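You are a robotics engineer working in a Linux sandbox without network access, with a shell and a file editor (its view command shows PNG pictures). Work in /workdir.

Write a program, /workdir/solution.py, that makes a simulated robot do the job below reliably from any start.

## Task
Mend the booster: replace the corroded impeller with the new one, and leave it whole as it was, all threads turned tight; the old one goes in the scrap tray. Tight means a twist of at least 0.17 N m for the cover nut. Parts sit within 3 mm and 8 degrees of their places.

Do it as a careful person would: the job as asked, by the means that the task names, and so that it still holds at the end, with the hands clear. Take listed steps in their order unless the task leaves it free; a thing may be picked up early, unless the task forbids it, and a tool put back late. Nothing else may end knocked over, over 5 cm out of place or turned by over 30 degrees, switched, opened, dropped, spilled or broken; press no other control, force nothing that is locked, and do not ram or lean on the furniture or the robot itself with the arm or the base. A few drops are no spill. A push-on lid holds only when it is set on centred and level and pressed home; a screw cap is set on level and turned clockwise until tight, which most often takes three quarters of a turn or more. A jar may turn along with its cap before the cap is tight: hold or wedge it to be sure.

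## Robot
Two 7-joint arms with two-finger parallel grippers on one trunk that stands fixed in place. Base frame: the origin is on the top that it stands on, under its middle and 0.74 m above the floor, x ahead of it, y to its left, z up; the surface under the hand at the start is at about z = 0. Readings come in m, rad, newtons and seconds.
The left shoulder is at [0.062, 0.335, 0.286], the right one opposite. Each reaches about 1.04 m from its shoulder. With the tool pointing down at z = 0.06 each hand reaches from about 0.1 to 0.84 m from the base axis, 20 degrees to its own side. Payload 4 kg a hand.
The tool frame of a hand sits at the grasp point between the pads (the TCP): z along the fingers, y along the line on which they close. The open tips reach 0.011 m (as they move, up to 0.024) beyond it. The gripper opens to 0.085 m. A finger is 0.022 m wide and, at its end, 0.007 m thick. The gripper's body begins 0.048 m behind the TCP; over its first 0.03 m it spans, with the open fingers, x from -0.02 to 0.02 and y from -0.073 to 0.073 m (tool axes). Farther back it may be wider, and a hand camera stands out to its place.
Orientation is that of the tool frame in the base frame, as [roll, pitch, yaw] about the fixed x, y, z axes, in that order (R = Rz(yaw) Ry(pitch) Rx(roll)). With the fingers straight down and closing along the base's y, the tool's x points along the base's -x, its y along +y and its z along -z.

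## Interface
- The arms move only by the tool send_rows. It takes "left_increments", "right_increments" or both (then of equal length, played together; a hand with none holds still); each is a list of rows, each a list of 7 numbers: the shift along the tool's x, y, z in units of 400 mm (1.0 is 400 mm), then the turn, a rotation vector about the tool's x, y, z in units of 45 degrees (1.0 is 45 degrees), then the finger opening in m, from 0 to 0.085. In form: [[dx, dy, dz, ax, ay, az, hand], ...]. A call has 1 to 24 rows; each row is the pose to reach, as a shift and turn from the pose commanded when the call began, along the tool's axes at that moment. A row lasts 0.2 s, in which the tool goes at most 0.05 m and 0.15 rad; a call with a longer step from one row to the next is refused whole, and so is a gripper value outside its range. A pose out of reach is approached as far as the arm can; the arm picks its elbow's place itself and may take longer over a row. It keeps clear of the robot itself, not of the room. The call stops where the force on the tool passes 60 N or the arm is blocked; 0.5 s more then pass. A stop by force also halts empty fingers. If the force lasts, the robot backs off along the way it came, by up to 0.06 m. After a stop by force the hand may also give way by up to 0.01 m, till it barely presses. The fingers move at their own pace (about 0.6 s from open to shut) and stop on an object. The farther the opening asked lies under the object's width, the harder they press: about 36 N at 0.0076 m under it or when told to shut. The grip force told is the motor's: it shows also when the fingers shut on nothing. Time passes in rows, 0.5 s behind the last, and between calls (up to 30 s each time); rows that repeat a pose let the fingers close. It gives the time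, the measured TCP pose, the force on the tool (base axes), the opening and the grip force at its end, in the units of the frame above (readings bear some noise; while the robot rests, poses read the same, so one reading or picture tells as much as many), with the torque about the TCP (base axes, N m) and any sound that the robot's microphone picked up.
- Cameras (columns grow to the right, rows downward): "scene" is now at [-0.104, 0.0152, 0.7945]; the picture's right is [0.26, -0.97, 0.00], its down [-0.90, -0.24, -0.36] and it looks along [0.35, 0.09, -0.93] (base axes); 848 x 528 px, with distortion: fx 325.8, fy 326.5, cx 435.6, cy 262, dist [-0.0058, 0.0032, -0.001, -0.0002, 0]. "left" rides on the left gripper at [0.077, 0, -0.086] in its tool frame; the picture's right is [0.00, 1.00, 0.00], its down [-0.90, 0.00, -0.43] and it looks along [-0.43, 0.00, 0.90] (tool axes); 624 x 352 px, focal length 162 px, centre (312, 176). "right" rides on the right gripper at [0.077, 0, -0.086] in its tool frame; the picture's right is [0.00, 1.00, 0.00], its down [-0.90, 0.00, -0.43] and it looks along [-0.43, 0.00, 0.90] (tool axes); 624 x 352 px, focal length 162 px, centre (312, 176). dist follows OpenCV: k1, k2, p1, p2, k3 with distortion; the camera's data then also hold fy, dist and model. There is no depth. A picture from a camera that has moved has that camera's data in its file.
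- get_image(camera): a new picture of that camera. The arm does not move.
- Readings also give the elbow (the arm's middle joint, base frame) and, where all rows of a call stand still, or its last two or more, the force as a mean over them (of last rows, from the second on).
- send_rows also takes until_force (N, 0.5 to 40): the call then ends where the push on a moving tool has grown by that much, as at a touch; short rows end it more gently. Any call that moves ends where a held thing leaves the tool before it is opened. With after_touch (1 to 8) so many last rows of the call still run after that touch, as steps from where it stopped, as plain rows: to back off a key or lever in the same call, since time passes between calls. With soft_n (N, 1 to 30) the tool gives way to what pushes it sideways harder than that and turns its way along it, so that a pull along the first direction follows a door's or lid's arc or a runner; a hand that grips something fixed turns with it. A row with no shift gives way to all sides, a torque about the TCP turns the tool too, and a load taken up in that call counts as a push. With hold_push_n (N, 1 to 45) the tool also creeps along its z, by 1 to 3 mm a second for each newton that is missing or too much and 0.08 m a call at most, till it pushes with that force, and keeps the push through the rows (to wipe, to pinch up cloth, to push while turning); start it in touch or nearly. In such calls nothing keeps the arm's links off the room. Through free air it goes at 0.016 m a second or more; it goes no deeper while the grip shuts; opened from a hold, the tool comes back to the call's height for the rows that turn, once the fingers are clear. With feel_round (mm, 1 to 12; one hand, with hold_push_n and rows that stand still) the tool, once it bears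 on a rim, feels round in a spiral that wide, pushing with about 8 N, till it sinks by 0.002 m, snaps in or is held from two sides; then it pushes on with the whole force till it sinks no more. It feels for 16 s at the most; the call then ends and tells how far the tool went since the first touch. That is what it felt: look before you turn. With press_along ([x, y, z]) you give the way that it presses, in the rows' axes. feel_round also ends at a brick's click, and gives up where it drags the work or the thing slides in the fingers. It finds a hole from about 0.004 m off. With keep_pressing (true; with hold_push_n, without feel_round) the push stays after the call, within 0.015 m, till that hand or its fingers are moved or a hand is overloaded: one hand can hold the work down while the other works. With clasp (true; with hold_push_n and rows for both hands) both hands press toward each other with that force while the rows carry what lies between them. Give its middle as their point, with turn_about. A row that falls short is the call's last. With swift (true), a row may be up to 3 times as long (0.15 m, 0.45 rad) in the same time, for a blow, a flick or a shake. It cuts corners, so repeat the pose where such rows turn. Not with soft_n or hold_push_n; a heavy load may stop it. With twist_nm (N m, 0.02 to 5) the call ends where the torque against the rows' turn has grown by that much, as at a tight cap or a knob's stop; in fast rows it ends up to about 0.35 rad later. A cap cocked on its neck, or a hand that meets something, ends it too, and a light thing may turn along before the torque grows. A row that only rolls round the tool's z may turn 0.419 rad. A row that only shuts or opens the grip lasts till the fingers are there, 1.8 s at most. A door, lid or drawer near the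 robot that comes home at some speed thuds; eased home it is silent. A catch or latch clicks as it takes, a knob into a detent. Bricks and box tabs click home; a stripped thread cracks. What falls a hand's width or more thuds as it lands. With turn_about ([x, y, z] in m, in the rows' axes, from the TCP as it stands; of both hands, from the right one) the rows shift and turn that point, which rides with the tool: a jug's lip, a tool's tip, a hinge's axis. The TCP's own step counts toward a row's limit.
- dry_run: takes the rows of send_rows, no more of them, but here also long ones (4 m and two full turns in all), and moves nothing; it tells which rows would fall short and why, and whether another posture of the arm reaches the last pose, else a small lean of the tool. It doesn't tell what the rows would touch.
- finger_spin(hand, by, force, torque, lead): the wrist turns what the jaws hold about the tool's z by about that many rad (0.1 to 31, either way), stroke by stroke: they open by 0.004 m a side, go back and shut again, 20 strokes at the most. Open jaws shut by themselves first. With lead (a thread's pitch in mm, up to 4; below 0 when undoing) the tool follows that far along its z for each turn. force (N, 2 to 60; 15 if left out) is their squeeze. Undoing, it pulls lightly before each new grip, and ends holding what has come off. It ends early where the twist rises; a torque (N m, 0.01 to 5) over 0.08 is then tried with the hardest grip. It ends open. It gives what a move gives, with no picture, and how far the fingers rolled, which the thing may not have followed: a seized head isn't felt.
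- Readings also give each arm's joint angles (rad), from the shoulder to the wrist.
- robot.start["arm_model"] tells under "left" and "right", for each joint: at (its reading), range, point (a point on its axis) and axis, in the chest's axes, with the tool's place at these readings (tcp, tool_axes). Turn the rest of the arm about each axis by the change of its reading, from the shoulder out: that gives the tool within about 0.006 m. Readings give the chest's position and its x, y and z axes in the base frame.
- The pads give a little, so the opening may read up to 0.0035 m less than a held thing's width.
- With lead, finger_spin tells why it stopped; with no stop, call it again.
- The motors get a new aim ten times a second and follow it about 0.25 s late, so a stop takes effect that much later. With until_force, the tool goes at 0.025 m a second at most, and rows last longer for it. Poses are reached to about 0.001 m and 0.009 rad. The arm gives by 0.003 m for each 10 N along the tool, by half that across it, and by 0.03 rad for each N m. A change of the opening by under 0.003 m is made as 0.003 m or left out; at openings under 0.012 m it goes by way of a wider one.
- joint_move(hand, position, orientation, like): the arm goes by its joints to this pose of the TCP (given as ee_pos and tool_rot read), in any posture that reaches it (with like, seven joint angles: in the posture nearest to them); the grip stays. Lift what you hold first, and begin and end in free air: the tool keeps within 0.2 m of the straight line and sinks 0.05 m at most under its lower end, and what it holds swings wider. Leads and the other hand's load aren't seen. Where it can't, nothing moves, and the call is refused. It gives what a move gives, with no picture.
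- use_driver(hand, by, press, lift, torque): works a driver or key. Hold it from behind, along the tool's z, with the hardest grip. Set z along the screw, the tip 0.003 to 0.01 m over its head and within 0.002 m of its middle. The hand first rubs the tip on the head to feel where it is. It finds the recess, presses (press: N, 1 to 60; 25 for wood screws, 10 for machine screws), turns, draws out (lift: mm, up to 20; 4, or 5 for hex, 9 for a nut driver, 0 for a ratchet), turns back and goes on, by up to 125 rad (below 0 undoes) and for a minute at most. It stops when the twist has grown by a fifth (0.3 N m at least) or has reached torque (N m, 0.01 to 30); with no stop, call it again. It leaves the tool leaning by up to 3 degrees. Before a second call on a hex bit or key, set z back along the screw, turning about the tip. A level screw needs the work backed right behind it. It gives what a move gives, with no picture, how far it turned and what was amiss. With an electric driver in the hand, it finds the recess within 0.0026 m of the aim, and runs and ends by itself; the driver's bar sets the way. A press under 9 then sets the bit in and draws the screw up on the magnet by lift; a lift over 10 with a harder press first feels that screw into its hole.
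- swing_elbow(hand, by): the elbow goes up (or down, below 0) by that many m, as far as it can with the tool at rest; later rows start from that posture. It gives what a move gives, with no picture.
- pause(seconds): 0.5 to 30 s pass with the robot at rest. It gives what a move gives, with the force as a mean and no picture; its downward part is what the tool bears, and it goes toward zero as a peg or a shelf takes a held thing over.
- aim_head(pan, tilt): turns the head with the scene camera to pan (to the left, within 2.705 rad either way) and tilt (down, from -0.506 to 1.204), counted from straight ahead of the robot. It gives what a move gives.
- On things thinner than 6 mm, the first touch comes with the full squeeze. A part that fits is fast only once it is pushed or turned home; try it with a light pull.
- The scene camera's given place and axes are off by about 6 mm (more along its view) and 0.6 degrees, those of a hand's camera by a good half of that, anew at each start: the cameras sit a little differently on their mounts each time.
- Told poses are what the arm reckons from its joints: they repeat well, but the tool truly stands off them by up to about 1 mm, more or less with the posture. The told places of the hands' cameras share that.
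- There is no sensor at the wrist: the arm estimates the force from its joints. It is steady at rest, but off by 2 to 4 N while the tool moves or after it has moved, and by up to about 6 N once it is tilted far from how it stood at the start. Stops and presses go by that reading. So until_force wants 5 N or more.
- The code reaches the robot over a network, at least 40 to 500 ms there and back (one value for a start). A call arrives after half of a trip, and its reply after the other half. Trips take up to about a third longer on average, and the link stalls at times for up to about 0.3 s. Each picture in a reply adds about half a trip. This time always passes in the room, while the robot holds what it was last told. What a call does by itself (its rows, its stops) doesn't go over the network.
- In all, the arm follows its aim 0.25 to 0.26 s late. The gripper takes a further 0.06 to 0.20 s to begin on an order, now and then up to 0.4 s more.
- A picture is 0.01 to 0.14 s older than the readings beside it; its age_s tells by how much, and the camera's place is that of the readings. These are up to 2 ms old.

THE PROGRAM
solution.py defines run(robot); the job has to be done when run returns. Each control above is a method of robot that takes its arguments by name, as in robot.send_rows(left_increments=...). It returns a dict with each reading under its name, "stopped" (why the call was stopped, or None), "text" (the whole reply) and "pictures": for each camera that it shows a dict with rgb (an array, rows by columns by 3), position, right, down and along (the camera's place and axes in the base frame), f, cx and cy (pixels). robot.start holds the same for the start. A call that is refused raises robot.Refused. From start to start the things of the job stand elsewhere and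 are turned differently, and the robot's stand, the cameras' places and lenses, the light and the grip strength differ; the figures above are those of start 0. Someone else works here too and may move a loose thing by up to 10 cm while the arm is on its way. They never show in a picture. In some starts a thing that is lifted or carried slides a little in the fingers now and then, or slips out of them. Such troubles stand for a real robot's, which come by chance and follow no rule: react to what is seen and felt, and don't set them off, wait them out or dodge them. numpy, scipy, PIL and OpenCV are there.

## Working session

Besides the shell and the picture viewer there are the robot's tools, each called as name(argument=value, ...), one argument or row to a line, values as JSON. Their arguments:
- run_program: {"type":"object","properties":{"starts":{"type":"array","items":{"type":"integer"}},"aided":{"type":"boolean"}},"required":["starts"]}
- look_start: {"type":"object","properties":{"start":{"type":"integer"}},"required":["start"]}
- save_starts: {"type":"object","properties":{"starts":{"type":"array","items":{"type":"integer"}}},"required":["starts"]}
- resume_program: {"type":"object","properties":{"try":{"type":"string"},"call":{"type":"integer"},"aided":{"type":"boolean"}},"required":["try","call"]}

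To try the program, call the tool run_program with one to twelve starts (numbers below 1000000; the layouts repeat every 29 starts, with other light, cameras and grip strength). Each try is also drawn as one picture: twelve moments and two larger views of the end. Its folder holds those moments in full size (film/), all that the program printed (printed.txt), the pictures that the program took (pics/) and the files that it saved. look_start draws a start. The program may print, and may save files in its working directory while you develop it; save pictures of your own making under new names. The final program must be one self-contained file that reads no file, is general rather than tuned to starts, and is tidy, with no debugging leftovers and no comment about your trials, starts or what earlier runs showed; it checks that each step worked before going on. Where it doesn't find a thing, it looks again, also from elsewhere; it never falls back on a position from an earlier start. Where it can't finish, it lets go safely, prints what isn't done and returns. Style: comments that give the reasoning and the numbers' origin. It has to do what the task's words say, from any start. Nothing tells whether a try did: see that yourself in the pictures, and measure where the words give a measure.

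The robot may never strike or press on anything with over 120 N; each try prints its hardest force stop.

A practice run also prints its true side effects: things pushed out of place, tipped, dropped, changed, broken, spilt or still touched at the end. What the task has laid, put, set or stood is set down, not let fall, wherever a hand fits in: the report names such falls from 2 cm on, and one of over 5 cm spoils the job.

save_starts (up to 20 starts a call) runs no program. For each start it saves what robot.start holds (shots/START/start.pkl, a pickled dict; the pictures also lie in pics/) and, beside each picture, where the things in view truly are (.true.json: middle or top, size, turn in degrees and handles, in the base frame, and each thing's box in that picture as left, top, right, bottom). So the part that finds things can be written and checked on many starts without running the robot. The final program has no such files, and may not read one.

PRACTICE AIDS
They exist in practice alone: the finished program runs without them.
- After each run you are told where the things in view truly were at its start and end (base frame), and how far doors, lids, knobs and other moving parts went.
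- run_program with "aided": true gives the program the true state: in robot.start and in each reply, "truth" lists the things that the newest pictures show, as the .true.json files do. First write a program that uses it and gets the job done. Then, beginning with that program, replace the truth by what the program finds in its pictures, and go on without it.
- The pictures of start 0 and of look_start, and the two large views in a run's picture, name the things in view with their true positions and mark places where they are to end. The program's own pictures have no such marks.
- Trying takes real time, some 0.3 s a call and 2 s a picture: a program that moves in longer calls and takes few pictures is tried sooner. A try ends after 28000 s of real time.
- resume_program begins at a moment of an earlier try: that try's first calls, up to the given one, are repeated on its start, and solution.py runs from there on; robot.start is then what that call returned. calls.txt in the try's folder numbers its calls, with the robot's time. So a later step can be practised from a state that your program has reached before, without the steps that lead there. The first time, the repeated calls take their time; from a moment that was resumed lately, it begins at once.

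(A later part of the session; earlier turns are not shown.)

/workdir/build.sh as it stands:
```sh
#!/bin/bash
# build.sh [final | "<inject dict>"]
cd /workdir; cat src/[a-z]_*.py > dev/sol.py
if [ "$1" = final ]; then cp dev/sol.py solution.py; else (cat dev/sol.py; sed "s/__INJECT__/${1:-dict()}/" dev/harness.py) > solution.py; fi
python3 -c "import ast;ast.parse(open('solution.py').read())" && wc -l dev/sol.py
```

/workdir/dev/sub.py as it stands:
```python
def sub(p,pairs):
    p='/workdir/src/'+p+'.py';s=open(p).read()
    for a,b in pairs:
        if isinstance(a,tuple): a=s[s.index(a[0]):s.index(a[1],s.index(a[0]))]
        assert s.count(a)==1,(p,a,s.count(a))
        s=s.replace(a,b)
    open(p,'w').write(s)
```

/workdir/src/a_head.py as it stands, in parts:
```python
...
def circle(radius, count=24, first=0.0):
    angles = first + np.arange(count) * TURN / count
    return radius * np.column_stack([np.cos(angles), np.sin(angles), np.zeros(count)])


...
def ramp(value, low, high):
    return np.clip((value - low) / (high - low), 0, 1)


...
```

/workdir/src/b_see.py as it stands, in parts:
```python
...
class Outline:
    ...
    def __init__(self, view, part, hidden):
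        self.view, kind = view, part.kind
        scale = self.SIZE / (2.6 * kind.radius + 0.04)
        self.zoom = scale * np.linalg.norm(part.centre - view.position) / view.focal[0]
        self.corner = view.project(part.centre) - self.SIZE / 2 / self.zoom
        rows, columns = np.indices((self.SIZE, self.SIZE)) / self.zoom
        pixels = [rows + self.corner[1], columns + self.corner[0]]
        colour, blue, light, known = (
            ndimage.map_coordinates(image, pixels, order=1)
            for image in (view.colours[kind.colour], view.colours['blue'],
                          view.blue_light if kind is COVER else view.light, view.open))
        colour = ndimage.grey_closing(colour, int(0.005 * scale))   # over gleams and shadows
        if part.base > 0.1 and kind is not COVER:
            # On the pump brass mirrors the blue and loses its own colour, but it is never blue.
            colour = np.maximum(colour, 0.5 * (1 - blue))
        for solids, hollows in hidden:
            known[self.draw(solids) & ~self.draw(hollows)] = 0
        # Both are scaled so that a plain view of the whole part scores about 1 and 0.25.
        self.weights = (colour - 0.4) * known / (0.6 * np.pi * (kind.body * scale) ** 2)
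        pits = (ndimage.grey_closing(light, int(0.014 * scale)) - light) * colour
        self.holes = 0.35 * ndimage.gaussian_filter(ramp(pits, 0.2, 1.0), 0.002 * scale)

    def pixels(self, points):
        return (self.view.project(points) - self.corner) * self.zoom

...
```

```bash
cd /workdir && sed -n 1,380p src/d_job.py
```

```text
# ---------------------------------------------------------------- the job

def slant(part, pose):
    """The lean at which a part that is taken at this pose will be upright."""
    x, _, z = part.axis @ pose.axes
    return np.arctan2(x, -z)


def grasp_pose(part, heading, lean=0.0, by_disc=False):
    """Where the tool takes a part, by its handle or else across its disc."""
    def overhang(angle):
        # The fingertips end 5.3 mm past the pads' spot and are 22 mm wide; 2.5 mm is spare.
        return 0.0053 * np.cos(angle) + 0.011 * abs(np.sin(angle)) + 0.0025

    kind, pose = part.kind, Pose(part.centre, heading, lean)
    spot = part.on_axis(kind.ledge / 2 if by_disc else
                        max(kind.hold, kind.ledge + overhang(slant(part, pose))))
    spot[2] = max(spot[2], part.base + overhang(lean))
    return replace(pose, point=spot - PAD_SPOT * pose.axes[:, 2])


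class Job:
    """The steps of the job. Each starts with an empty hand and may be tried again."""

    def __init__(self, robot):
        self.robot = robot
        self.arms = [Arm(robot, side) for side in ('left', 'right')]
        self.worker = self.arm = self.bench = None
        self.nuts = [Part(f'{which} nut', NUT) for which in ('first', 'second', 'third')]
        self.cover = Part('cover', COVER)
        self.old = Part('corroded impeller', OLD_IMPELLER)
        self.new = Part('new impeller', NEW_IMPELLER)
        self.tray = Part('scrap tray', TRAY)
        self.parts = [*self.nuts, self.cover, self.old, self.new, self.tray]
        self.seats = {}     # for each part of the pump, a copy as it sits in its place
        self.strays = set()
        self.bad_spots = []

    # -------- finding the pump and getting to know the bench

    def views_of_room(self):
        """The start's pictures, then more from the head and the hands for as long as asked."""
        for picture in self.robot.start['pictures'].values():
            yield View(picture)
        for pan in (0.0, 0.9, -0.9):
            self.robot.aim_head(pan=pan, tilt=1.1)
            yield View(self.robot.get_image(camera='scene')['pictures']['scene'])
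        for arm in self.arms:
            for bearing in (1.0, 0.2, -0.6):
                point = at_height(arm.shoulder + 0.42 * toward(arm.sign * bearing), 0.42)
                arm.follow(arm.line(arm.pose, Pose(point, arm.neutral(point))))
                yield arm.look()
            arm.park()

    def find_pump(self):
        """Find the pump, give it to the nearer arm, and see it again from straight above."""
        for arm in self.arms:
            arm.park()
        for view in self.views_of_room():
            score, axis, _ = spot_pump(view, 0.3 * toward(0), 0.9)
            if score < 0.6:
                continue
            self.worker = self.arm = arm = min(self.arms, key=lambda a: apart(a.shoulder, axis))
            arm.follow(arm.line(arm.pose, Pose(at_height(axis, OVERVIEW), arm.neutral(axis))))
            view = arm.look()
            score, axis, yaw = spot_pump(view, axis, 0.08)
            if score > 0.6:
                return view, axis, yaw
        raise Trouble('the pump is nowhere in sight')

    def survey(self):
        """Measure the pump, calibrate the hand camera, map the bench, find the loose things."""
        overview, axis, yaw = self.find_pump()
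        arm, views = self.arm, []
        for winding in np.linspace(TWIST, -TWIST, 4):
            # At this height the fingertips pass 15 mm over the cover's knob.
            arm.follow(arm.line(arm.pose, Pose(at_height(axis, 0.22), arm.neutral(axis) + winding)))
            views.append(arm.look())
        arm.follow(arm.line(arm.pose, arm.pose.at_height(OVERVIEW)))
        self.axis, yaw, arm.mount, misfit = calibrate(views, axis, yaw)
        if misfit > 0.5:
            raise Trouble('the nuts could not be measured')
        overview.set_mount(arm.mount)

        def blue_toward(bearing):
            ends = [at_height(self.axis, 0.14) + 0.072 * toward(bearing + s) for s in (-0.35, 0.35)]
            return sum(view.sample(view.colours['blue'], np.array(ends)).sum() for view in views)

        # The pipes point away from one of the studs.
        self.pipes = max(yaw + TURN / 2 + np.arange(3) * TURN / 3, key=blue_toward)
        self.bench = Bench(self.axis, self.pipes, [a.shoulder for a in self.arms], self.parts)
        # The cover's first ear is the one opposite the camera at the most natural heading.
        yaw = arm.unwound(yaw + TURN / 2, self.axis, TURN / 3) + TURN / 2
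        for nut, stud in zip(self.nuts, circle(STUD_CIRCLE, 3, yaw)):
            self.note_seat(nut, self.axis + stud, NUT_SEAT, 0.0)
        self.note_seat(self.cover, self.axis, COVER_SEAT, yaw)
        self.note_seat(self.old, self.axis, IMPELLER_SEAT, self.pipes)
        self.seats[self.new] = replace(self.old, kind=NEW_IMPELLER)

        views.append(overview)
        for pose in self.lookouts(self.axis, 0.17):
            arm.follow(arm.line(arm.pose, pose))
            views.append(arm.look())
        self.bench.carve(views)
        for part in (self.tray, self.new):
            cells = self.search_cells(part, FLOORS[:1])
            part.centre = best_spot(cells, [self.patches(view, part, cells) for view in views])
            if part.centre is None and not self.search(part):
                raise Trouble(f'the {part.name} is nowhere in sight')
            self.bench.carve([], [part])

    def note_seat(self, part, point, base, yaw):
        part.centre, part.yaw = at_height(point, base + part.kind.height / 2), yaw
        self.seats[part] = replace(part)

    def seated(self, part):
        return part in self.seats and np.array_equal(part.centre, self.seats[part].centre)

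    def lookouts(self, centre, radius):
        """High poses round a point that the arm reaches well clear of the head's post."""
        points = at_height(centre, OVERVIEW) + circle(radius, 6 if radius else 1)
        poses = [Pose(point, self.arm.neutral(point)) for point in points]
        poses = [pose for pose in poses if self.arm.reaches(pose, 0.01) and pose.point[0] > 0.1
                 and apart(pose.point, self.arm.shoulder) > 0.12]
        return sorted(poses, key=lambda pose: pose.heading)

    def look_at(self, point, distance, winding=0.0, ahead=0.0, lean=0.0):
        """A picture with the point about this far beyond the TCP, or None if out of reach."""
        poses, costs = [], []
        for more, tip, turn in product((0, 0.07, 0.15), (0, 0.25, -0.25, 0.5), (0, 0.5, -0.5)):
            pose = Pose(point, self.arm.neutral(point) + winding + turn, lean + tip)
            poses.append(pose.moved(-pose.axes @ (ahead, 0, distance + more)))
            costs.append(0.15 * more + 0.05 * abs(tip) + 0.01 * abs(turn))
        pose = self.choose(poses, costs, self.arm.opening)
        if pose is None:
            return None
        self.travel(pose)
        return self.arm.look()

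    # -------- finding loose parts

    def alike(self, part):
        others = self.bench.known([part])
        return [other for other in others if other.kind.colour == part.kind.colour]

    def behind_pump(self, view, points):
        low = points[..., 2] < COVER_SEAT - 0.04
        return low & view.in_line(points, self.axis, 0.068, (0.03, 0.08, 0.13, 0.176))

    def search_cells(self, part, floors):
        return np.array([grid(at_height(self.axis, floor + part.kind.height / 2), SURVEYED, 0.004)
                         for floor in floors])

    def patches(self, view, part, cells):
        """Where in these level grids a view may show the part, other known things left out."""
        visible = view.sample(view.open, cells) * ~self.behind_pump(view, cells)
        for other in self.alike(part):
            ends = other.centre[2] + np.array([-0.5, 0.5]) * other.kind.height
            visible[view.in_line(cells, other.centre, other.kind.radius + 0.002, ends)] = 0
        return np.array([patch_scores(view, part.kind, *level) for level in zip(cells, visible)])

    def search(self, part):
        """Look for a part from above, round where it was last, then ever farther out.

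        Returns whether it was found. The part itself matches by 0.6 to 1.3 in a plain view,
        its picture on a leaflet by 0.45 at most; a poor match counts if there is no better.
        """
        last = self.axis if part.centre is None else part.centre
        cells = self.search_cells(part, FLOORS[:1] if part is self.tray else FLOORS)
        scores, misses, best, found = [], [], 0.3, None
        self.arm.set_fingers(WIDE)
        for pose in (self.lookouts(last, 0) + self.lookouts(last, 0.1)
                     + self.lookouts(self.axis, 0.2) + self.lookouts(self.axis, 0.4)):
            if best > 0.55 or not self.arm.can_follow(self.route(pose, WIDE)):
                continue
            self.travel(pose)
            view = self.arm.look()
            self.bench.carve([view])
            scores.append(self.patches(view, part, cells))
            spot = best_spot(cells, scores, misses) if len(scores) > 2 else None
            if spot is not None:
                guess = Part(part.name, part.kind, spot)
                guess, match = (guess, 1.0) if part is self.tray else self.study(part, guess)
                if match > best:
                    best, found = match, guess
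                misses.append(spot)
        if found:
            part.centre, part.yaw, part.tip = found.centre, found.yaw, found.tip
        return bool(found)

    def study(self, part, guess):
        """See a spot aslant from all round, to tell just how the part lies, if it is there."""
        views = [self.look_at(guess.centre, 0.1, winding, ahead=-0.02, lean=-0.25)
                 for winding in np.linspace(2.1, -2.1, 4)]
        views = [view for view in views if view and not self.behind_pump(view, guess.centre)]
        hidden = [(other.rims(), []) for other in self.alike(part)]
        if part is self.cover:
            # The open pump is as blue as the cover, but for its chamber.
            solids = [cylinder(at_height(centre, 0) + circle(radius), 0, top)
                      for centre, radius, top in self.bench.pump]
            hidden.append((solids, [at_height(self.axis, COVER_SEAT) + circle(0.036)]))
        return fit_lie(views, guess, hidden) if len(views) > 1 else (guess, 0.0)

    def spot_again(self, part, view):
        """Update a part's place from one close view. Somebody may have moved it by 0.1 m."""
        cells = grid(part.centre, 0.13 + 1.2 * part.kind.radius, 0.002)[None]
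        scores = self.patches(view, part, cells)
        best = peak(scores - apart(cells, part.centre))
        if scores[best] < 0.45:
            return False
        # The score is flat on top, so take the middle of its plateau.
        plateau = (scores > 0.9 * scores[best]) & (apart(cells, cells[best]) < part.kind.body)
        part.centre = cells[plateau].mean(axis=0)
        return True

    # -------- carrying

    def route(self, goal, opening):
        """Up, across with the tool upright, and down, no higher than it takes to keep 2 cm off."""
        arm, start = self.arm, self.arm.pose
        lowest = max(start.point[2], goal.point[2])
        for z in np.arange(lowest, max(lowest, OVERVIEW) + 0.05, 0.02):
            # Upright ends give the same corner twice; the arm cuts corners unless it dwells.
            corners = [arm.raised(pose, z)
                       for pose in (start, replace(start, lean=0.0), replace(goal, lean=0.0), goal)]
            across = [pose for ends in pairwise(corners) for pose in arm.line(*ends)]
            if (self.bench.clearance(across, opening, arm.hold).min() > 0.02
                    and all(arm.reaches(pose) for pose in across[1:])):
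                break
        return arm.line(start, corners[0]) + across + arm.line(corners[-1], goal)

    def travel(self, goal, opening=None):
        if opening is not None:
            self.arm.opening = opening
        self.arm.follow(self.route(goal, self.arm.opening))

    def choose(self, poses, costs, opening, but=()):
        """The cheapest of these poses, counting tight room as a cost, that the arm can take.

        The map errs on the safe side and the fingers come down by touch, so at a high
        cost they alone may try where it shows no room.
        """
        arm = self.arm
        usable = [k for k, pose in enumerate(poses)
                  if abs(arm.winding(pose)) <= TWIST and arm.reaches(pose)]
        gaps = self.bench.clearance([poses[k] for k in usable], opening, but=but) if usable else []
        ranked = sorted((costs[k] - min(gap.min(), 0.025) + 0.05 * (gap.min() < 0.002), k)
                        for k, gap in zip(usable, gaps) if gap[FINGERS:].min() > 0.002)
        for _, k in ranked[:25]:
            above = poses[k].moved(UP * HOVER)
            if arm.can_follow(self.route(above, opening) + arm.line(above, poses[k])):
                return poses[k]
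        return None

    def plan_grasp(self, part, leans=LEANS):
        """The pose at which to take a part and the width to expect, or None for no way.

        The hand leans where it has to, as near the arm's own foot, or to share the turn
        that a tipped part needs between taking it and setting it down.
        """
        arm, kind, poses, costs = self.arm, part.kind, [], []
        by_disc = kind.ledge and 2 * kind.body < WIDE - PLAY and part.axis[2] < 0.6
        width = 2 * kind.body if by_disc else kind.width
        if kind is COVER and part not in self.strays:
            # With one ear opposite the camera all three holes show past the fingers.
            headings = part.yaw + TURN / 2 + np.arange(3) * TURN / 3
        else:
            headings = np.arctan2(part.axis[1], part.axis[0]) + np.arange(24) * TURN / 24
        for lean, sign, heading in product(leans, (1, -1), headings):
            pose = grasp_pose(part, arm.unwound(heading, part.centre), sign * lean, by_disc)
            askew, left = abs(part.axis @ pose.axes[:, 1]), slant(part, pose)
            if kind is not NUT and (askew > 0.35 or abs(left) > 0.7 and not by_disc):
                continue
            cost = 0.002 * abs(arm.winding(pose)) + 0.01 * (not arm.reaches(pose, 0.012))
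            cost += 0.012 * (lean > 0) + 0.025 * (lean ** 2 + left ** 2 * (part is not self.old))
            cost += 0.1 * askew + 0.015 * (kind is COVER and heading != headings[0])
            cost += 0.05 * sum(np.linalg.norm(bad.point - pose.point) < 0.02
                               and abs(bad.axes[:, 1] @ pose.axes[:, 1]) > 0.9
                               for bad in arm.bad_grasps)
            poses.append(pose)
            costs.append(cost)
        but = [part, self.tray] if self.in_tray(part) else [part]
        grasp = self.choose(poses, costs, width + PLAY + 0.006, but)
        return grasp and (grasp, width)

    def in_tray(self, part):
        return apart(part.centre, self.tray.centre) < TRAY.body

    def pick(self, part, leans=LEANS):
        """Take an upright part from the bench, looking at it again from just above."""
        for _ in range(4):
            plan, planned = self.plan_grasp(part, leans), replace(part)
            if not plan:
                raise Astray(part, 'lies where the hand cannot get at it')
            grasp, width = plan
            self.travel(grasp.moved(UP * HOVER), width + PLAY + 0.01)
            view = self.arm.look()
            seen = self.spot_again(part, view) and measure(view, part, 0.005)
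            if seen:
                part.centre, part.yaw = seen.centre, seen.yaw
            turned = part.yaw - planned.yaw if part.kind is COVER else 0.0
            if apart(part.centre, planned.centre) > 0.012 or abs(turned) > 0.15:
                continue
            if not seen:
                break
            return self.grip(part, grasp_pose(part, grasp.heading + turned, grasp.lean), width)
        raise Astray(part, 'does not stand where it was seen')

    def retrieve(self, part):
        """Find a stray part and move it till it stands upright where the working arm can take it.

        One new grip turns it by up to 1.9 rad, so one that lies upside down may need two. The
        other arm fetches what the working arm cannot see, reach, or grip in three tries.
        """
        for _ in range(6):
            for arm in sorted(self.arms, key=lambda a: (len(a.bad_grasps) // 3, a != self.worker)):
                self.use(arm)
                plan = self.search(part) and (part is self.tray or self.plan_grasp(part))
                if plan:
                    break
            else:
                raise Lost(f'the {part.name} is lost or out of reach')
            if part is self.tray or arm is self.worker and self.stands_well(part):
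                self.bad_spots.append(part.centre)
                part.centre, part.tip = at_height(part.centre, part.kind.height / 2), np.zeros(3)
                return self.strays.remove(part)
            grasp, width = plan
            self.travel(grasp.moved(UP * HOVER), width + PLAY + 0.006)
            self.grip(part, grasp, width)
            if part is self.old and arm is self.worker and self.tray not in self.strays:
                self.lay_in_tray()
                return self.strays.remove(part)
            self.put_aside()
        raise Trouble(f'the {part.name} will not stand upright')

    def stands_well(self, part):
        """Upright on the bench, and not at a spot that has been given its chance already."""
        return (part.axis[2] > 0.98 and part.base < 0.003 and not self.in_tray(part)
                and all(apart(part.centre, spot) > 0.01 for spot in self.bad_spots))

    def use(self, arm):
        if arm is not self.arm:
            self.arm.park()
            self.arm = arm

    def grip(self, part, grasp, width):
        """Come down on a part, shut the fingers, and note how it sits in them."""
        arm = self.arm
        arm.bad_grasps.append(grasp)
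        arm.settle(grasp.at_height(arm.pose.point[2]))
        if arm.touch_down(grasp.point[2], force=10):
            if arm.pose.point[2] > grasp.point[2] + 0.004:
                raise Astray(part, 'is not clear for the fingers')
            arm.shift_up(0.003)
        arm.set_fingers(SHUT)
        if abs(arm.width - width) > 0.007:
            raise Astray(part, 'is not between the fingers')
        for each in self.arms:
            each.bad_grasps.clear()
        # The pads have centred it on the closing line.
        across = arm.axes[:, 1]
        centre = part.centre - across * (across @ (part.centre - arm.pose.point))
        self.take(part, replace(part, centre=centre), slant(part, grasp))

    def take(self, part, seen, lean=0.0):
        pose = self.arm.pose
        self.arm.hold = Hold(part, self.arm.axes.T @ (seen.centre - pose.point),
                             seen.yaw - pose.heading, lean)

    def see_in_hand(self, shift, turn):
        """The part in the hand as a picture shows it, unless it is further off than this."""
        expected = self.arm.hold.carried(self.arm.pose)
        seen = measure(self.arm.look(), expected, 0.004)
        if (not seen or apart(seen.centre, expected.centre) > shift
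                or expected.kind is not NUT and abs(seen.yaw - expected.yaw) > turn):
            raise Trouble(f'the {expected.name} slid in the fingers')
        return seen

    def check_hold(self):
        """One picture cannot tell a slide down from one aside, so either calls for a new grip."""
```

```bash
cd /workdir && sed -n 380,700p src/d_job.py; cat dev/harness.py; cat dev/t15.py dev/lie.py
```

```text
        """One picture cannot tell a slide down from one aside, so either calls for a new grip."""
        self.see_in_hand(0.0013, 0.05)

    def release(self):
        """Let go of a part that rests on something, and rise clear of it."""
        arm, hold = self.arm, self.arm.hold
        now, arm.hold = hold.carried(arm.pose), None
        hold.part.centre, hold.part.yaw, hold.part.tip = now.centre, now.yaw, np.zeros(3)
        arm.set_fingers(arm.width + PLAY)
        arm.shift_up(HOVER)

    def set_down(self, spots, costs, but=()):
        """Lower the part by touch at the best of these spots and let go. Returns whether it did.

        The hand leans to bring the part as near upright as it can. One that is still
        tipped, but past its balance, rolls upright as it is let go.
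        """
        arm, hold = self.arm, self.arm.hold
        poses, totals = [], []
        for lean in {np.clip(hold.lean, -lean, lean) for lean in LEANS}:
            rise = UP * hold.resting(lean)
            for (spot, cost), winding in product(zip(spots, costs), np.linspace(-2.1, 2.1, 7)):
                poses.append(hold.pose_for(spot + rise, arm.neutral(spot) + winding, lean))
                totals.append(cost + 0.002 * abs(winding - arm.winding(arm.pose) / 2)
                              + 0.1 * abs(lean - hold.lean))
        pose = self.choose(poses, totals, arm.width + PLAY, [hold.part, *but])
        if pose is None:
            return False
        self.travel(pose.moved(UP * 0.04))
        touched = arm.touch_down(pose.point[2] - 0.01, force=6)
        # A part that has slid hangs up to some 8 mm lower than it is thought to.
        if touched and arm.pose.point[2] < pose.point[2] + 0.012:
            self.release()
            hold.part.centre[2] = spots[0][2] + hold.part.kind.height / 2
            return True
        arm.shift_up(0.04)
        return False

    def put_aside(self):
        """Stand the part in the hand on bare bench near the pump, with room to take it again."""
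        bench, hold = self.bench, self.arm.hold
        cells = bench.cells[::2, ::2]
        room = bench.room_round([hold.part])[::2, ::2] - hold.part.kind.radius
        # Ahead of the pump is best: what falls on the way then rolls away from the bench's edge.
        costs = 0.06 * apart(cells, self.axis + 0.1 * toward(0)) - 0.5 * np.minimum(room, 0.04)
        usable = (room > 0.01) & (cells[..., 0] > 0.08) & (apart(cells, self.axis) > 0.16)
        for arm in (self.arm, self.worker):
            usable &= (apart(cells, arm.shoulder) > 0.285) & (apart(cells, arm.shoulder) < 0.62)
        for spot in self.bad_spots:
            costs += 0.02 * (apart(cells, spot) < 0.03)
        for _ in range(4):
            best = np.argsort(costs[usable])[:150]
            if self.set_down(cells[usable][best], costs[usable][best]):
                return
            usable &= apart(cells, self.arm.pose.point) > 0.06
        raise Trouble(f'there is no room to put the {hold.part.name} down')

    def bring(self, part, heading=None):
        """Carry a part from the bench to just above its seat, turned to fit it."""
        arm, seat = self.arm, self.seats[part]
        self.pick(part)
        if abs(arm.hold.lean) > 0.01:
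            self.put_aside()
            self.pick(part, leans=[0.0])
        self.take(part, self.see_in_hand(0.004, np.inf))
        if heading is None:
            # The cover goes back the way round that it was, if the wrist allows.
            heading = arm.unwound(seat.yaw - arm.hold.yaw, self.axis)
            if part is not self.cover or abs(heading - arm.neutral(self.axis)) > 1.8:
                heading = arm.unwound(heading, self.axis, part.kind.period)
        self.travel(arm.hold.pose_for(seat.centre + UP * 0.05, heading))
        self.check_hold()
        return heading

    # -------- the nuts

    def stroke(self, nut):
        """The widest range of headings through which the hand can turn this nut."""
        seat = self.seats[nut]
        headings = self.arm.neutral(seat.centre) + np.linspace(-2.25, 2.25, 46)
        gaps = self.bench.clearance([grasp_pose(seat, heading) for heading in headings],
                                    NUT.width + PLAY, but=self.parts, pump=False).min(axis=1)
        runs, count = ndimage.label(gaps > 0.008)
        if count == 0:
            raise Trouble(f'there is no room to turn the {nut.name}')
        free = headings[runs == np.argmax(np.bincount(runs)[1:]) + 1]
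        return free[0], free[-1]

    def comes_free(self):
        """Pull 4 mm. A loose nut comes along; one on its thread holds the hand with some 12 N."""
        arm, before = self.arm, self.arm.pose.point[2]
        arm.shift_up(0.004)
        if arm.pose.point[2] - before > 0.001 and arm.force[2] > -6:
            return True
        arm.shift_up(-0.004)
        return False

    def unscrew(self, nut):
        """Turn a nut off its stud, with a light pull before each new grip, and put it aside."""
        if not self.seated(nut):
            return
        arm, (first, last) = self.arm, self.stroke(nut)
        grasp = grasp_pose(nut, first)
        self.travel(grasp.moved(UP * 0.035), NUT.width + PLAY)
        arm.settle(grasp.moved(UP * 0.02))
        if arm.touch_down(grasp.point[2], force=10):
            raise Trouble(f'the fingers met something above the {nut.name}')
        arm.settle(grasp)
        for _ in np.arange(0, 1.5 * THREAD_TURNS * TURN, last - first):
            arm.roll(first - last, SHUT, PITCH)
            if arm.empty:
                raise Astray(nut, 'is gone from its stud')
            if self.comes_free():
                self.take(nut, replace(nut, centre=nut.centre + arm.pose.point - grasp.point))
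                return self.put_aside()
            arm.roll(last - first, NUT.width + PLAY)
        raise Trouble(f'the {nut.name} does not come off')

    def start_nut(self, nut, first, last):
        """Stand a nut on its stud and turn it till the thread holds it."""
        arm, seat = self.arm, self.seats[nut]
        self.bring(nut, last)
        start = seat.centre + UP * THREAD_TURNS * PITCH
        for shift in [np.zeros(3), *circle(0.002, 3)]:
            pose = arm.hold.pose_for(start + shift, last)
            arm.settle(pose.moved(UP * 0.008))
            if not arm.touch_down(pose.point[2] - 0.004, force=6):
                continue
            arm.shift_up(-0.0015)   # presses with about 5 N
            arm.roll(last - first, SHUT, PITCH)
            arm.shift_up(0.0015)
            if not self.comes_free():
                arm.hold, nut.centre = None, seat.centre
                return
            arm.shift_up(0.008)
        raise Trouble(f'the {nut.name} does not take the thread')

    def is_tight(self):
        """Twist the nut a little and open the fingers, to see what twist the wrist sheds.

        The reading's offset drops out of that, which leaves it true to about 0.03 N m; the
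        job asks for 0.17. How much the pads pass on before they slip depends on how they
        meet the nut's twelve lobes, so the steps cover more than one lobe.
        """
        for _ in range(10):
            self.arm.roll(0.07, SHUT, PITCH)
            twist = self.arm.twist
            self.arm.set_fingers(NUT.width + PLAY)
            if twist - self.arm.twist > 0.24:
                return True
        return False

    def screw_on(self, nut):
        """Start a nut, run it down stroke by stroke, and prove that it is tight."""
        arm, seat, (first, last) = self.arm, self.seats[nut], self.stroke(nut)
        if self.seated(nut):
            turns = THREAD_TURNS
            self.travel(grasp_pose(seat, last).moved(UP * 0.035), NUT.width + PLAY)
        else:
            self.start_nut(nut, first, last)
            turns = (last - first) / TURN

        arm.roll(arm.pose.heading - last, NUT.width + PLAY)
        arm.settle(grasp_pose(seat, last).moved(UP * max(THREAD_TURNS - turns, 0) * PITCH))
        while turns < 2 * THREAD_TURNS:
            # The reading scatters by some 0.15 N m, so a lower stop would end free strokes.
            stopped = arm.roll(last - first, SHUT, PITCH, twist_nm=0.35)
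            turns += (last - arm.pose.heading) / TURN
            if stopped or turns > THREAD_TURNS + 0.3:
                arm.roll(arm.pose.heading - (first + last) / 2 - 0.3, NUT.width + PLAY)
                if self.is_tight():
                    arm.shift_up(0.035)
                    if turns > THREAD_TURNS - 1.5:
                        return
                    self.unscrew(nut)
                    raise Astray(nut, 'jammed before it was down')
            arm.roll(arm.pose.heading - last, NUT.width + PLAY)
        raise Trouble(f'the {nut.name} does not get tight')

    # -------- the cover and the impellers

    def draw_off(self, part, heading):
        """Grip a part in its seat and lift it slowly off the studs or the shaft."""
        self.grip(part, grasp_pose(part, heading), part.kind.width)
        self.arm.shift_up(0.03, step=0.005)

    def lift_cover(self):
        if self.seated(self.cover):
            heading = self.arm.unwound(self.cover.yaw + TURN / 2, self.axis)
            self.travel(grasp_pose(self.cover, heading).moved(UP * 0.035), COVER.width + PLAY)
            self.draw_off(self.cover, heading)
            self.put_aside()

    def lay_in_tray(self):
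        """The tray is loose too, so see it again before the impeller goes into it."""
        for _ in range(3):
            # From this far, and this far ahead, it shows whole above the fingers and their load.
            before, view = self.tray.centre, self.look_at(self.tray.centre, 0.2, ahead=0.03)
            if not view or not self.spot_again(self.tray, view):
                raise Astray(self.tray, 'is not where it was')
            if apart(self.tray.centre, before) < 0.03:
                floor = at_height(self.tray.centre, TRAY_FLOOR)
                if self.set_down([floor], [0.0], but=[self.tray]):
                    return
        raise Trouble('the corroded impeller could not be laid in the tray')

    def scrap_old(self):
        """Draw the corroded impeller off the shaft, lay it in the tray, and see that it is in."""
        arm, old = self.arm, self.old
        if self.seated(old):
            heading = arm.unwound(old.yaw, self.axis, TURN / 4)
            self.travel(grasp_pose(old, heading).moved(UP * 0.035), old.kind.width + PLAY)
            seen = measure(arm.look(), old, 0.003)
            if not seen:
                raise Trouble('the corroded impeller is not to be seen in the pump')
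            # Its bore shows how the shaft stands. Square to the pump is the finer measure.
            if abs(seen.yaw - old.yaw) > 0.06:
                self.seats[self.new].yaw = seen.yaw
            self.draw_off(old, heading)
            self.lay_in_tray()
        elif not self.in_tray(old):
            self.pick(old)
            self.lay_in_tray()
        if not (self.spot_again(old, self.look_at(old.centre, 0.1) or arm.look())
                and self.in_tray(old)):
            raise Astray(old, 'is not to be seen in the tray')

    def fit(self, part):
        """Lower the new impeller onto the shaft, or the cover onto the studs.

        Both go in from about 1.2 mm and 2 degrees off. If they miss they stop 12 mm or
        more too high, and the hand tries a little turned or to one side.
        """
        arm, seat = self.arm, self.seats[part]
        heading = self.bring(part)
        twist = 0.03 if part is self.cover else 0.06
        tries = [(np.zeros(3), turn) for turn in (0, twist, -twist)]
        tries += [(shift, 0) for shift in circle(0.0015, 6)]
        for shift, turn in tries:
            pose = arm.hold.pose_for(seat.centre + shift, heading + turn)
            arm.settle(pose.moved(UP * 0.021))
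            arm.touch_down(pose.point[2] - 0.004, force=8)
            if arm.pose.point[2] < pose.point[2] + 0.003:
                self.release()
                part.centre = seat.centre
                return
            arm.shift_up(0.006)
            self.check_hold()
        raise Trouble(f'the {part.name} does not go home')

    # -------- the whole

    def back_off(self):
        """After a mishap: get the hand empty and free, without letting anything fall."""
        arm = self.arm
        if self.bench is None:
            return
        if arm.hold:
            # It may be the arm's posture that is in the way.
            try:
                self.put_aside()
            except Astray:
                raise
            except Trouble:
                arm.park()
                self.put_aside()
        else:
            arm.set_fingers(max(arm.opening, arm.width + PLAY))
            arm.park()

    def steps(self):
        yield 'find the pump, the new impeller and the tray', self.survey
        for nut in self.nuts:
            yield f'take the {nut.name} off', lambda nut=nut: self.unscrew(nut)
        yield 'take the cover off', self.lift_cover
        yield 'lay the corroded impeller in the tray', self.scrap_old
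        for part in (self.new, self.cover):
            yield f'fit the {part.name}', lambda part=part: self.fit(part)
        for nut in self.nuts:
            yield f'screw the {nut.name} tight', lambda nut=nut: self.screw_on(nut)

    def attempt(self, step):
        """Try a step till it works. Returns None, or the last trouble if it never does."""
        troubles = []
        while len(troubles) < 20 and sum(isinstance(each, Lost) for each in troubles) < 2:
            try:
                if troubles:
                    self.back_off()
                for part in reversed(self.parts):
                    if part in self.strays:
                        self.retrieve(part)
                self.use(self.worker)
                return step()
            except (Trouble, self.robot.Refused) as trouble:
                troubles.append(trouble)
                if isinstance(trouble, Astray):
                    self.strays.add(trouble.part)
                if self.arm and self.arm.hold:
                    self.strays.add(self.arm.hold.part)
        return troubles[-1]


def run(robot):
    job = Job(robot)
    steps = list(job.steps())
    for number, (_, step) in enumerate(steps):
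        trouble = job.attempt(step)
        if trouble:
            print(f'Stopped, as {trouble}. Not done:', '; '.join(n for n, _ in steps[number:]))
            with suppress(Trouble, robot.Refused):
                job.back_off()
            break
    else:
        print('The booster is mended.')
    if job.arm:
        job.arm.park()



# ======================= DEV HARNESS
import pickle as _pk, traceback as _tb, time as _time
_INJECT=__INJECT__
_ST={'truth':None,'clock':0,'n':0,'pics':[],'depth':0,'job':None,'path':0,'lie':[]}
np.set_printoptions(precision=4,suppress=True,linewidth=200)
def _log(*a):
    with open('log.txt','a') as f: f.write('%4d %6.1f '%(_ST['n'],_ST['clock'])+' '*_ST['depth']+' '.join(str(x) for x in a)+'\n')
def _fmt(x):
    if isinstance(x,Part): return '<%s %s %.1f%s>'%(x.name,None if x.centre is None else np.round(x.centre,4),np.degrees(x.yaw),' axis %s'%np.round(x.axis,2) if x.tip.any() else '')
    if isinstance(x,Pose): return '(%s h%.2f l%.2f)'%(np.round(x.point,3),x.heading,x.lean)
    if isinstance(x,(float,np.floating)): return '%.3f'%x
    if isinstance(x,(list,View,set)): return '..'
    if isinstance(x,Arm): return x.side
    if isinstance(x,np.ndarray) and x.size>6: return '..'
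    if isinstance(x,tuple): return '('+','.join(_fmt(y) for y in x)+')'
    return str(x)
_NAMES={'cover':'pump cover'}
def _true(part):
    n='cover nut' if part.kind is NUT else _NAMES.get(part.name,part.name)
    T=[t for t in (_ST['truth'] or []) if t['name']==n and 'centre' in t]
    if not T or part.centre is None: return 'no truth'
    t=min(T,key=lambda t:np.linalg.norm(np.array(t['centre'])-part.centre));c=np.array(t['centre'])
    if part.kind is COVER: c=c+0.0107*toward(np.radians(t['yaw']+90))
    return 'TRUE d=%s yaw %s tilt %s'%(np.round((part.centre-c)*1e3,1),t['yaw'],t.get('tilt'))
def _wrap(cls,name,after=None):
    f=getattr(cls,name)
    def g(self,*a,**k):
        if cls is Job: _ST['job']=self
        _log('>',name,*[_fmt(x) for x in a]);_ST['depth']+=1
        try: r=f(self,*a,**k)
        except (Trouble,_ST['Refused']) as e:
            if not getattr(e,'_seen',0):
                e._seen=1;_log('!!',name,type(e).__name__,e);print(_ST['n'],str(e)[4:],end='; ')
            raise
        finally: _ST['depth']-=1
        if r is not None or after: _log('<',name,_fmt(r),after(self,*a) if after else '')
        return r
    setattr(cls,name,g)
for _n in 'survey search pick grip check_hold see_in_hand put_aside set_down unscrew start_nut is_tight screw_on lift_cover scrap_old lay_in_tray fit back_off plan_grasp stroke comes_free retrieve final_check'.split():
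    if hasattr(Job,_n): _wrap(Job,_n)
_wrap(Job,'spot_again',lambda s,p,v:_fmt(p)+_true(p))
_wrap(Job,'study')
_wrap(Arm,'park')
_m=measure
def measure(view,part,reach):
    t0=part.centre+UP*part.kind.height/2
    top,yaw,c=FITS[part.kind](view,t0,reach);r=_m(view,part,reach)
    _log('measure',part.name,'c=%.2f'%c,'d',np.round((top-t0)[:2]*1e3,2),'dyaw %.1f'%np.degrees(fold(yaw-part.yaw,part.kind.period)),_fmt(r),_true(r or part));return r
_fl=fit_lie
def fit_lie(views,part,hidden):
    def pk(p): return dict(name=p.name,centre=p.centre.copy(),yaw=p.yaw,tip=p.tip.copy())
    _ST['lie'].append(dict(n=_ST['n'],part=pk(part),others=[],hidden=hidden,calls=[v._n for v in views],widths=[v._w for v in views],mount=_ST['job'].arm.mount,axis=_ST['job'].axis,truth=_ST['truth']))
    t=_time.process_time();r=_fl(views,part,hidden);_log('fit_lie',len(views),_fmt(r),'base %.4f'%r[0].base,_true(r[0]),'%.1fs'%(_time.process_time()-t));return r
_lk=Arm.look
def _look(self):
    v=_lk(self);v._n=_ST['n'];v._w=self.width;return v
Arm.look=_look
_c=calibrate
def calibrate(*a):
    r=_c(*a);_log('calibrate',r);return r
class _Proxy:
    def __init__(s,r):
        s._r=r;s.start=r.start;s.Refused=r.Refused
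        s.rng=np.random.default_rng(int(abs(r.start['pictures']['scene']['position'][0])*1e7)+_INJECT.get('seed',0));s.hold=None;s.left=None;s.done={}
    def inject(s,k,side):
        job=_ST['job'];hold=job and job.arm and job.arm.hold
        if not hold: s.hold=None;return
        if s.hold is not hold.part:
            s.hold=hold.part;key='nut' if hold.part.kind is NUT else hold.part.name.split()[0]
            s.left=s.rng.uniform(0.05,0.2) if s.rng.random()<_INJECT.get(key,0) and s.done.get(hold.part.name,0)<_INJECT.get('max',1) else None
        if s.left is None or len(k)>1: return
        rows=np.array(k[side+'_increments']);path=np.cumsum(np.linalg.norm(np.diff(np.vstack([np.zeros(3),rows[:,:3]*0.4]),axis=0),axis=1))
        if path[-1]<s.left+0.02: s.left-=path[-1];return
        i=int(np.searchsorted(path,s.left));rows=rows[:i+3].copy();rows[i:,6]=min(job.arm.width+0.02,0.085);s.left=None
        s.done[hold.part.name]=s.done.get(hold.part.name,0)+1
        s._r.send_rows(**{side+'_increments':rows.tolist()});_log('INJECT',hold.part.name);print('INJ',end=' ')
        k[side+'_increments']=[[0,0,0,0,0,0,0.0]]
    def __getattr__(s,name):
        f=getattr(s._r,name)
        def g(**k):
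            _ST['n']+=1
            if name=='send_rows':
                side=[x for x in k if x.endswith('increments')][0].split('_')[0]
                if _INJECT: s.inject(k,side)
            try: r=f(**k)
            except s.Refused as e:
                _log('REFUSED',name,str(e)[:300]);raise
            if name=='get_image':
                _ST['truth']=r.get('truth');_log('pic',k['camera'])
                _ST['pics'].append((_ST['n'],r.get('truth')))
            elif name=='dry_run':
                if 'fall short' in r['text']: _log('dry',r['text'][:200].replace('\n',' '))
            elif name in('send_rows','joint_move'):
                if name=='joint_move': side=k['hand'];k={side+'_increments':[],'jm':1}
                _ST['clock']=r['clock'];t=r['text']
                extra=[l[:220] for l in t.split('\n') if not l.startswith(('left','right','chest','head','clock')) and l.strip()]
                rot=Rotation.from_euler('xyz',r[side+'_tool_rot']).as_matrix()
                _log('go',side[0],len(k[side+'_increments']),np.array(r[side+'_ee_pos']),'h%.3f'%np.arctan2(rot[0,1],-rot[1,1]),'F',r[side+'_contact_force'],'Tz',r[side+'_wrist_torque'][2],'w',r[side+'_grip_width'],r[side+'_grasp_force'],'q7',r[side+'_joint angles'][6],'el',r[side+'_elbow'][2],{a:b for a,b in k.items() if not a.endswith('increments')} or '',*extra,'Q',np.round(r[side+'_joint angles'],2).tolist())
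            return r
        return g
_run=run
def run(robot):
    _ST['Refused']=robot.Refused
    try: _run(_Proxy(robot))
    except Exception:
        _log(_tb.format_exc());print(_tb.format_exc()[-600:])
    _pk.dump(_ST['pics'],open('truths.pkl','wb'));_pk.dump(_ST['lie'],open('lie.pkl','wb'));print('clock',_ST['clock'])
from lie import *
import time
def hidden(e,p,o):
    H=[(list(x.rims()),[]) for x in o]
    if p.kind is COVER:
        b=Bench(e['axis'],0.0,[],[]);H.append(([cylinder(at_height(c,0)+circle(r),0,t) for c,r,t in b.pump],[at_height(e['axis'],COVER_SEAT)+circle(0.036)]))
    return H
rows=[];sel=sys.argv[1]
for run,e,p,o,t,views in cases(*sys.argv[2:]):
    if sel not in p.name: continue
    V=views();H=e.get("hidden") or hidden(e,p,o);f,mt=fit_lie(V,p,H)
    c=np.array(t['centre'])
    print(run[4:],e['n'],'m%.2f'%mt,'d',np.round((f.centre-c)*1e3,1),'base %.1f'%(f.base*1e3),'tilt %.0f'%np.degrees(np.arccos(f.axis[2])),'az %.0f'%np.degrees(np.arctan2(f.axis[1],f.axis[0])),'TRUE',t.get('tilt'),t['yaw'])
    col=[]
    for v in (V+V)[:4]:
        im=crop(v,f.centre,1.5*p.kind.radius+0.004,96,f.rims());col.append(im)
    v=V[0];m=(v.colours[p.kind.colour]*190).astype(np.uint8);v.picture=dict(v.picture,rgb=np.dstack([m]*3));col.append(crop(v,f.centre,1.5*p.kind.radius+0.004,96,f.rims()))
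    rows.append(np.vstack(col))
cv2.imwrite('/workdir/v/a.png',np.hstack(rows[:15]))
import sys;sys.path.insert(0,'/workdir/dev')
from data import *;from sol import *
np.set_printoptions(precision=3,suppress=True,linewidth=200)
def kind_of(n): return NUT if 'nut' in n else COVER if 'cover' in n else NEW_IMPELLER if 'new' in n else OLD_IMPELLER
def mk(d): return Part(d['name'],kind_of(d['name']),d['centre'],d['yaw'],d['tip'])
def cases(*runs):
    for r in runs:
        for d in sorted(glob.glob('/workdir/runs/%s*'%r)):
            if not os.path.exists(d+'/lie.pkl'): continue
            run=os.path.basename(d);T=dict(pickle.load(open(d+'/truths.pkl','rb')));seen=[]
            for e in pickle.load(open(d+'/lie.pkl','rb')):
                p=mk(e['part']);nm='cover nut' if p.kind is NUT else 'pump cover' if p.kind is COVER else p.name
                ts=[t for c in e['calls'] for t in (T[c] or []) if t['name']==nm]
                t=min(ts,key=lambda t:np.linalg.norm(np.array(t['centre'])-p.centre)) if ts else None
                key=(nm,tuple(np.round(p.centre/0.012)),t and (t['yaw'],t.get('tilt')))
                if key in seen: continue
                seen.append(key)
                yield run,e,p,[mk(o) for o in e['others']],t,lambda e=e,run=run:[View(cpic(run,c),e['mount'],w) for c,w in zip(e['calls'],e['widths'])]
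def crop(v,c,half,size=130,rims=None):
    px=v.project(c);h=half/np.linalg.norm(c-v.position)*v.focal[0];z=size/(2*h)
    M=np.array([[z,0,size/2-z*px[0]],[0,z,size/2-z*px[1]]]);im=cv2.warpAffine(v.picture['rgb'][...,::-1],M,(size,size),flags=cv2.INTER_CUBIC)
    im=np.clip(im*1.3,0,255).astype(np.uint8)
    if rims is not None:
        for r in rims: cv2.polylines(im,[cv2.convexHull(((v.project(r)-px)*z+size/2).astype(np.int32))],True,(255,0,255),1)
    return im
if __name__=='__main__':
    for run,e,p,o,t,views in cases(*sys.argv[1:]): print(run,e['n'],p.name,p.centre,len(e['calls']),t and (t['centre'],t['yaw'],t.get('tilt')),t and t.get('size'))
```

```bash
cd /workdir/dev && time python3 t15.py nut 019_start11 018_start15 019_start3 019_start10
```

```text
start11 97 m0.56 d [ 0.  -0.   1.8] base 160.1 tilt 93 az 175 TRUE 90 83.0
start15 270 m1.31 d [ 0.  -0.6  1.2] base 0.0 tilt 174 az 23 TRUE 180 123.0
start15 328 m1.16 d [-0.3 -1.2  0.2] base 0.0 tilt 1 az 125 TRUE 180 -137.0
start15 363 m1.31 d [-0.1 -1.1  0.3] base 0.0 tilt 2 az 79 TRUE 0 -136.0
start3 185 m0.65 d [-3.4 -0.8 -3.6] base 0.0 tilt 3 az 173 TRUE 90 -12.0
start3 501 m0.85 d [ 0.1  0.3 -0.6] base 0.0 tilt 92 az 5 TRUE 90 96.0
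start10 93 m1.10 d [-0.3  0.2  0.3] base 0.0 tilt 3 az 132 TRUE 0 -55.0
start10 169 m1.01 d [ 1.1  0.5 -2.1] base 0.0 tilt 9 az 153 TRUE 90 -41.0
start10 204 m1.00 d [ 0.4 -0.2 -1.6] base 0.0 tilt 16 az 109 TRUE 90 -25.0
start10 330 m0.63 d [-0.1 -0.4  0.2] base 0.0 tilt 97 az 88 TRUE 90 -180.0
start10 355 m0.46 d [ 0.3  0.6 -2.1] base 0.0 tilt 24 az -140 TRUE 90 -180.0
start10 426 m0.14 d [1.4 1.7 1.5] base 0.0 tilt 18 az -57 TRUE 0 -45.0
start10 461 m0.18 d [ 16.2 -72.5   1.2] base 0.0 tilt 13 az 7 TRUE 180 -108.0
start10 534 m0.13 d [1.3 1.5 1.6] base 0.0 tilt 19 az -56 TRUE 0 -45.0
real	0m38.912s
user	0m38.815s
sys	0m0.232s
```

View /workdir/v/a.png

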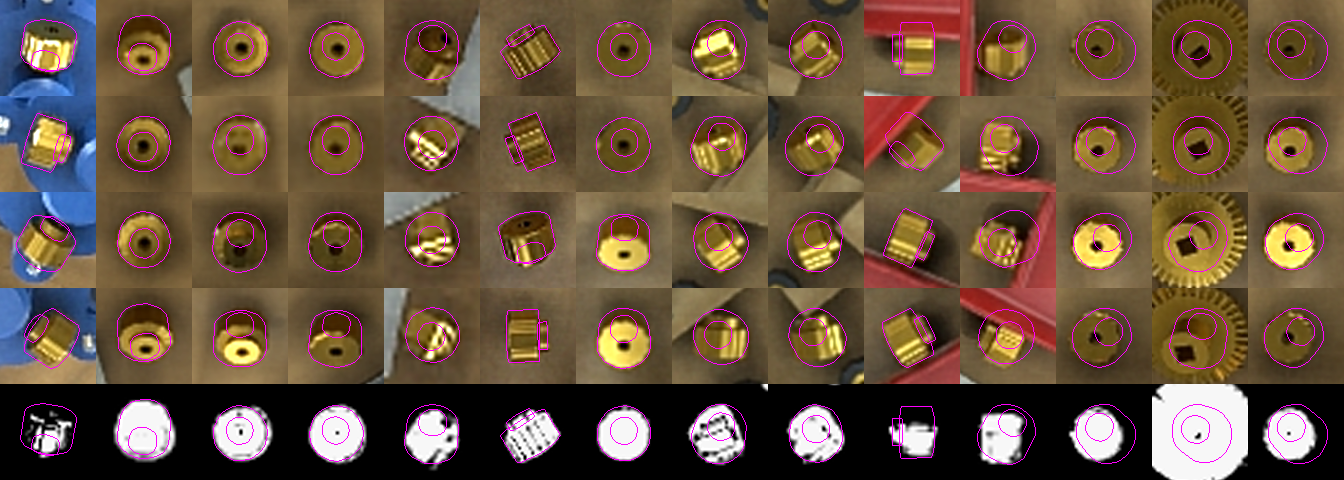

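```bash
cd /workdir/dev && cat sub.py && python3 - <<'E'
from sub import sub
sub('b_see',[(("        pits = (ndimage.grey_closing(light","    def pixels(self"),
'''        # A hole is darker than nearly all of a ring round it; a stripe between gleams is not.
        ring = [ndimage.shift(light, spot[:2] * scale, order=0) for spot in circle(0.006, 16)]
        pits = ramp((np.sort(ring, axis=0)[2] - light) * colour, 0.1, 0.7)
        self.holes = 0.35 * ndimage.gaussian_filter(pits, 0.0015 * scale) - 0.05

''')])
E
cd .. && ./build.sh && cd dev && python3 t15.py nut 019_start11 018_start15 019_start3 019_start10
```

```text
def sub(p,pairs):
    p='/workdir/src/'+p+'.py';s=open(p).read()
    for a,b in pairs:
        if isinstance(a,tuple): a=s[s.index(a[0]):s.index(a[1],s.index(a[0]))]
        assert s.count(a)==1,(p,a,s.count(a))
        s=s.replace(a,b)
    open(p,'w').write(s)
1501 dev/sol.py
start11 97 m0.54 d [-0.  -0.1  1.6] base 160.2 tilt 92 az 173 TRUE 90 83.0
start15 270 m1.29 d [-0.  -0.5  1.1] base 0.0 tilt 175 az 29 TRUE 180 123.0
start15 328 m1.13 d [-0.4 -1.4  0.3] base 0.0 tilt 3 az 135 TRUE 180 -137.0
start15 363 m1.32 d [-0.  -1.   0.3] base 0.0 tilt 3 az 124 TRUE 0 -136.0
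start3 185 m0.61 d [-2.9  0.4  0.2] base 0.0 tilt 97 az -105 TRUE 90 -12.0
start3 501 m0.84 d [ 0.1  0.3 -0.5] base 0.0 tilt 92 az 3 TRUE 90 96.0
start10 93 m1.11 d [-0.3  0.3  0.3] base 0.0 tilt 3 az 137 TRUE 0 -55.0
start10 169 m0.96 d [-0.2  0.1  0.6] base 0.0 tilt 92 az 47 TRUE 90 -41.0
start10 204 m0.98 d [-0.4 -0.4  1. ] base 0.0 tilt 95 az 61 TRUE 90 -25.0
start10 330 m0.61 d [-0.1 -0.  -0.5] base 0.0 tilt 92 az 85 TRUE 90 -180.0
start10 355 m0.44 d [-0.8  1.3  0. ] base 0.1 tilt 80 az -18 TRUE 90 -180.0
start10 426 m0.10 d [1.4 1.7 1.6] base 0.0 tilt 18 az -59 TRUE 0 -45.0
start10 461 m0.01 d [  93.3 -184.4    0. ] base 0.0 tilt 0 az 123 TRUE 180 -108.0
start10 534 m0.10 d [1.6 1.5 1.5] base 0.0 tilt 17 az -62 TRUE 0 -45.0
```

View /workdir/v/a.png

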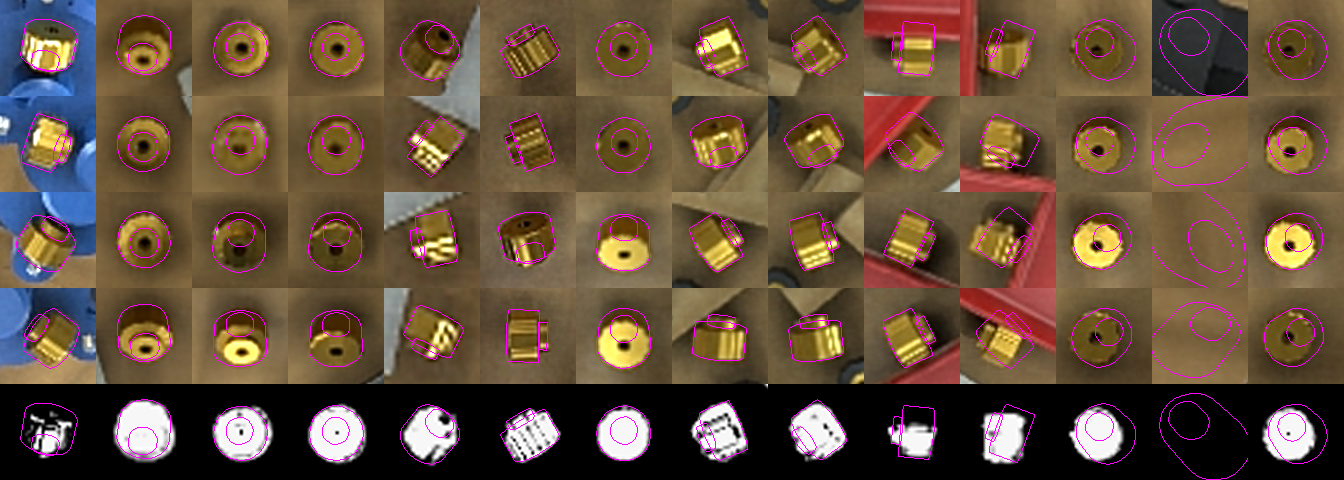

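```bash
cd /workdir/dev && python3 t15.py impeller 019 018 && cp ../v/a.png ../v/b.png && python3 t15.py cover 019
```

```text
start21 343 m0.79 d [ 0.4 -1.6 -0.1] base 0.0 tilt 1 az 107 TRUE 0 -107.0
start21 394 m1.04 d [ 0.1 -0.8 -0.5] base 0.0 tilt 0 az 101 TRUE 0 20.0
start3 275 m0.93 d [-1.1 -0.9 -0.4] base 0.0 tilt 0 az 67 TRUE 0 16.0
start3 325 m0.93 d [-0.5  0.3 -0.5] base 0.0 tilt 0 az 151 TRUE 0 -165.0
start7 276 m0.90 d [ 0.6 -0.2 -0.4] base 0.0 tilt 4 az 98 TRUE 5 -124.0
start0 219 m1.15 d [-0.  -0.2 -0.1] base 0.0 tilt 1 az -152 TRUE 0 173.0
start0 336 m1.16 d [ 0.7 -0.1  0.5] base 0.0 tilt 2 az 166 TRUE 0 -174.0
start0 362 m1.01 d [ 0.2 -1.  -0.3] base 0.0 tilt 0 az -172 TRUE 0 -174.0
start0 430 m1.18 d [-0.  -0.1  0.9] base 0.0 tilt 3 az 153 TRUE 0 -173.0
start2 223 m0.40 d [-48.7 510.1  18.4] base 0.0 tilt 83 az -142 TRUE 45 47.0
start2 249 m0.06 d [-48.4 536.   22.2] base 0.0 tilt 79 az 145 TRUE 45 47.0
start2 275 m0.09 d [-47.3 533.2  19.5] base 0.0 tilt 88 az 135 TRUE 45 47.0
start2 303 m-0.01 d [-142.8  438.1   12.3] base 0.0 tilt 97 az 25 TRUE 45 47.0
start2 396 m0.25 d [-49.8 531.6  18.2] base 0.0 tilt 92 az 144 TRUE 45 47.0
start2 451 m0.24 d [-49.6 532.   18.8] base 0.0 tilt 92 az 143 TRUE 45 47.0
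start2 514 m0.10 d [-46.5 533.8  16.9] base 0.0 tilt 87 az 130 TRUE 45 47.0
start2 563 m0.25 d [-50.  531.1  17.4] base 0.0 tilt 93 az 142 TRUE 45 47.0
start21 261 m0.66 d [10.6 -1.2 -1.4] base 164.8 tilt 0 az -120 TRUE 0 -89.0
start3 228 m0.56 d [ 9.2  0.2 -2.8] base 143.5 tilt 17 az 27 TRUE 17 -89.0
start7 229 m1.20 d [ 8.4 -6.9 -1.8] base 0.0 tilt 13 az -87 TRUE 13 -133.0
```

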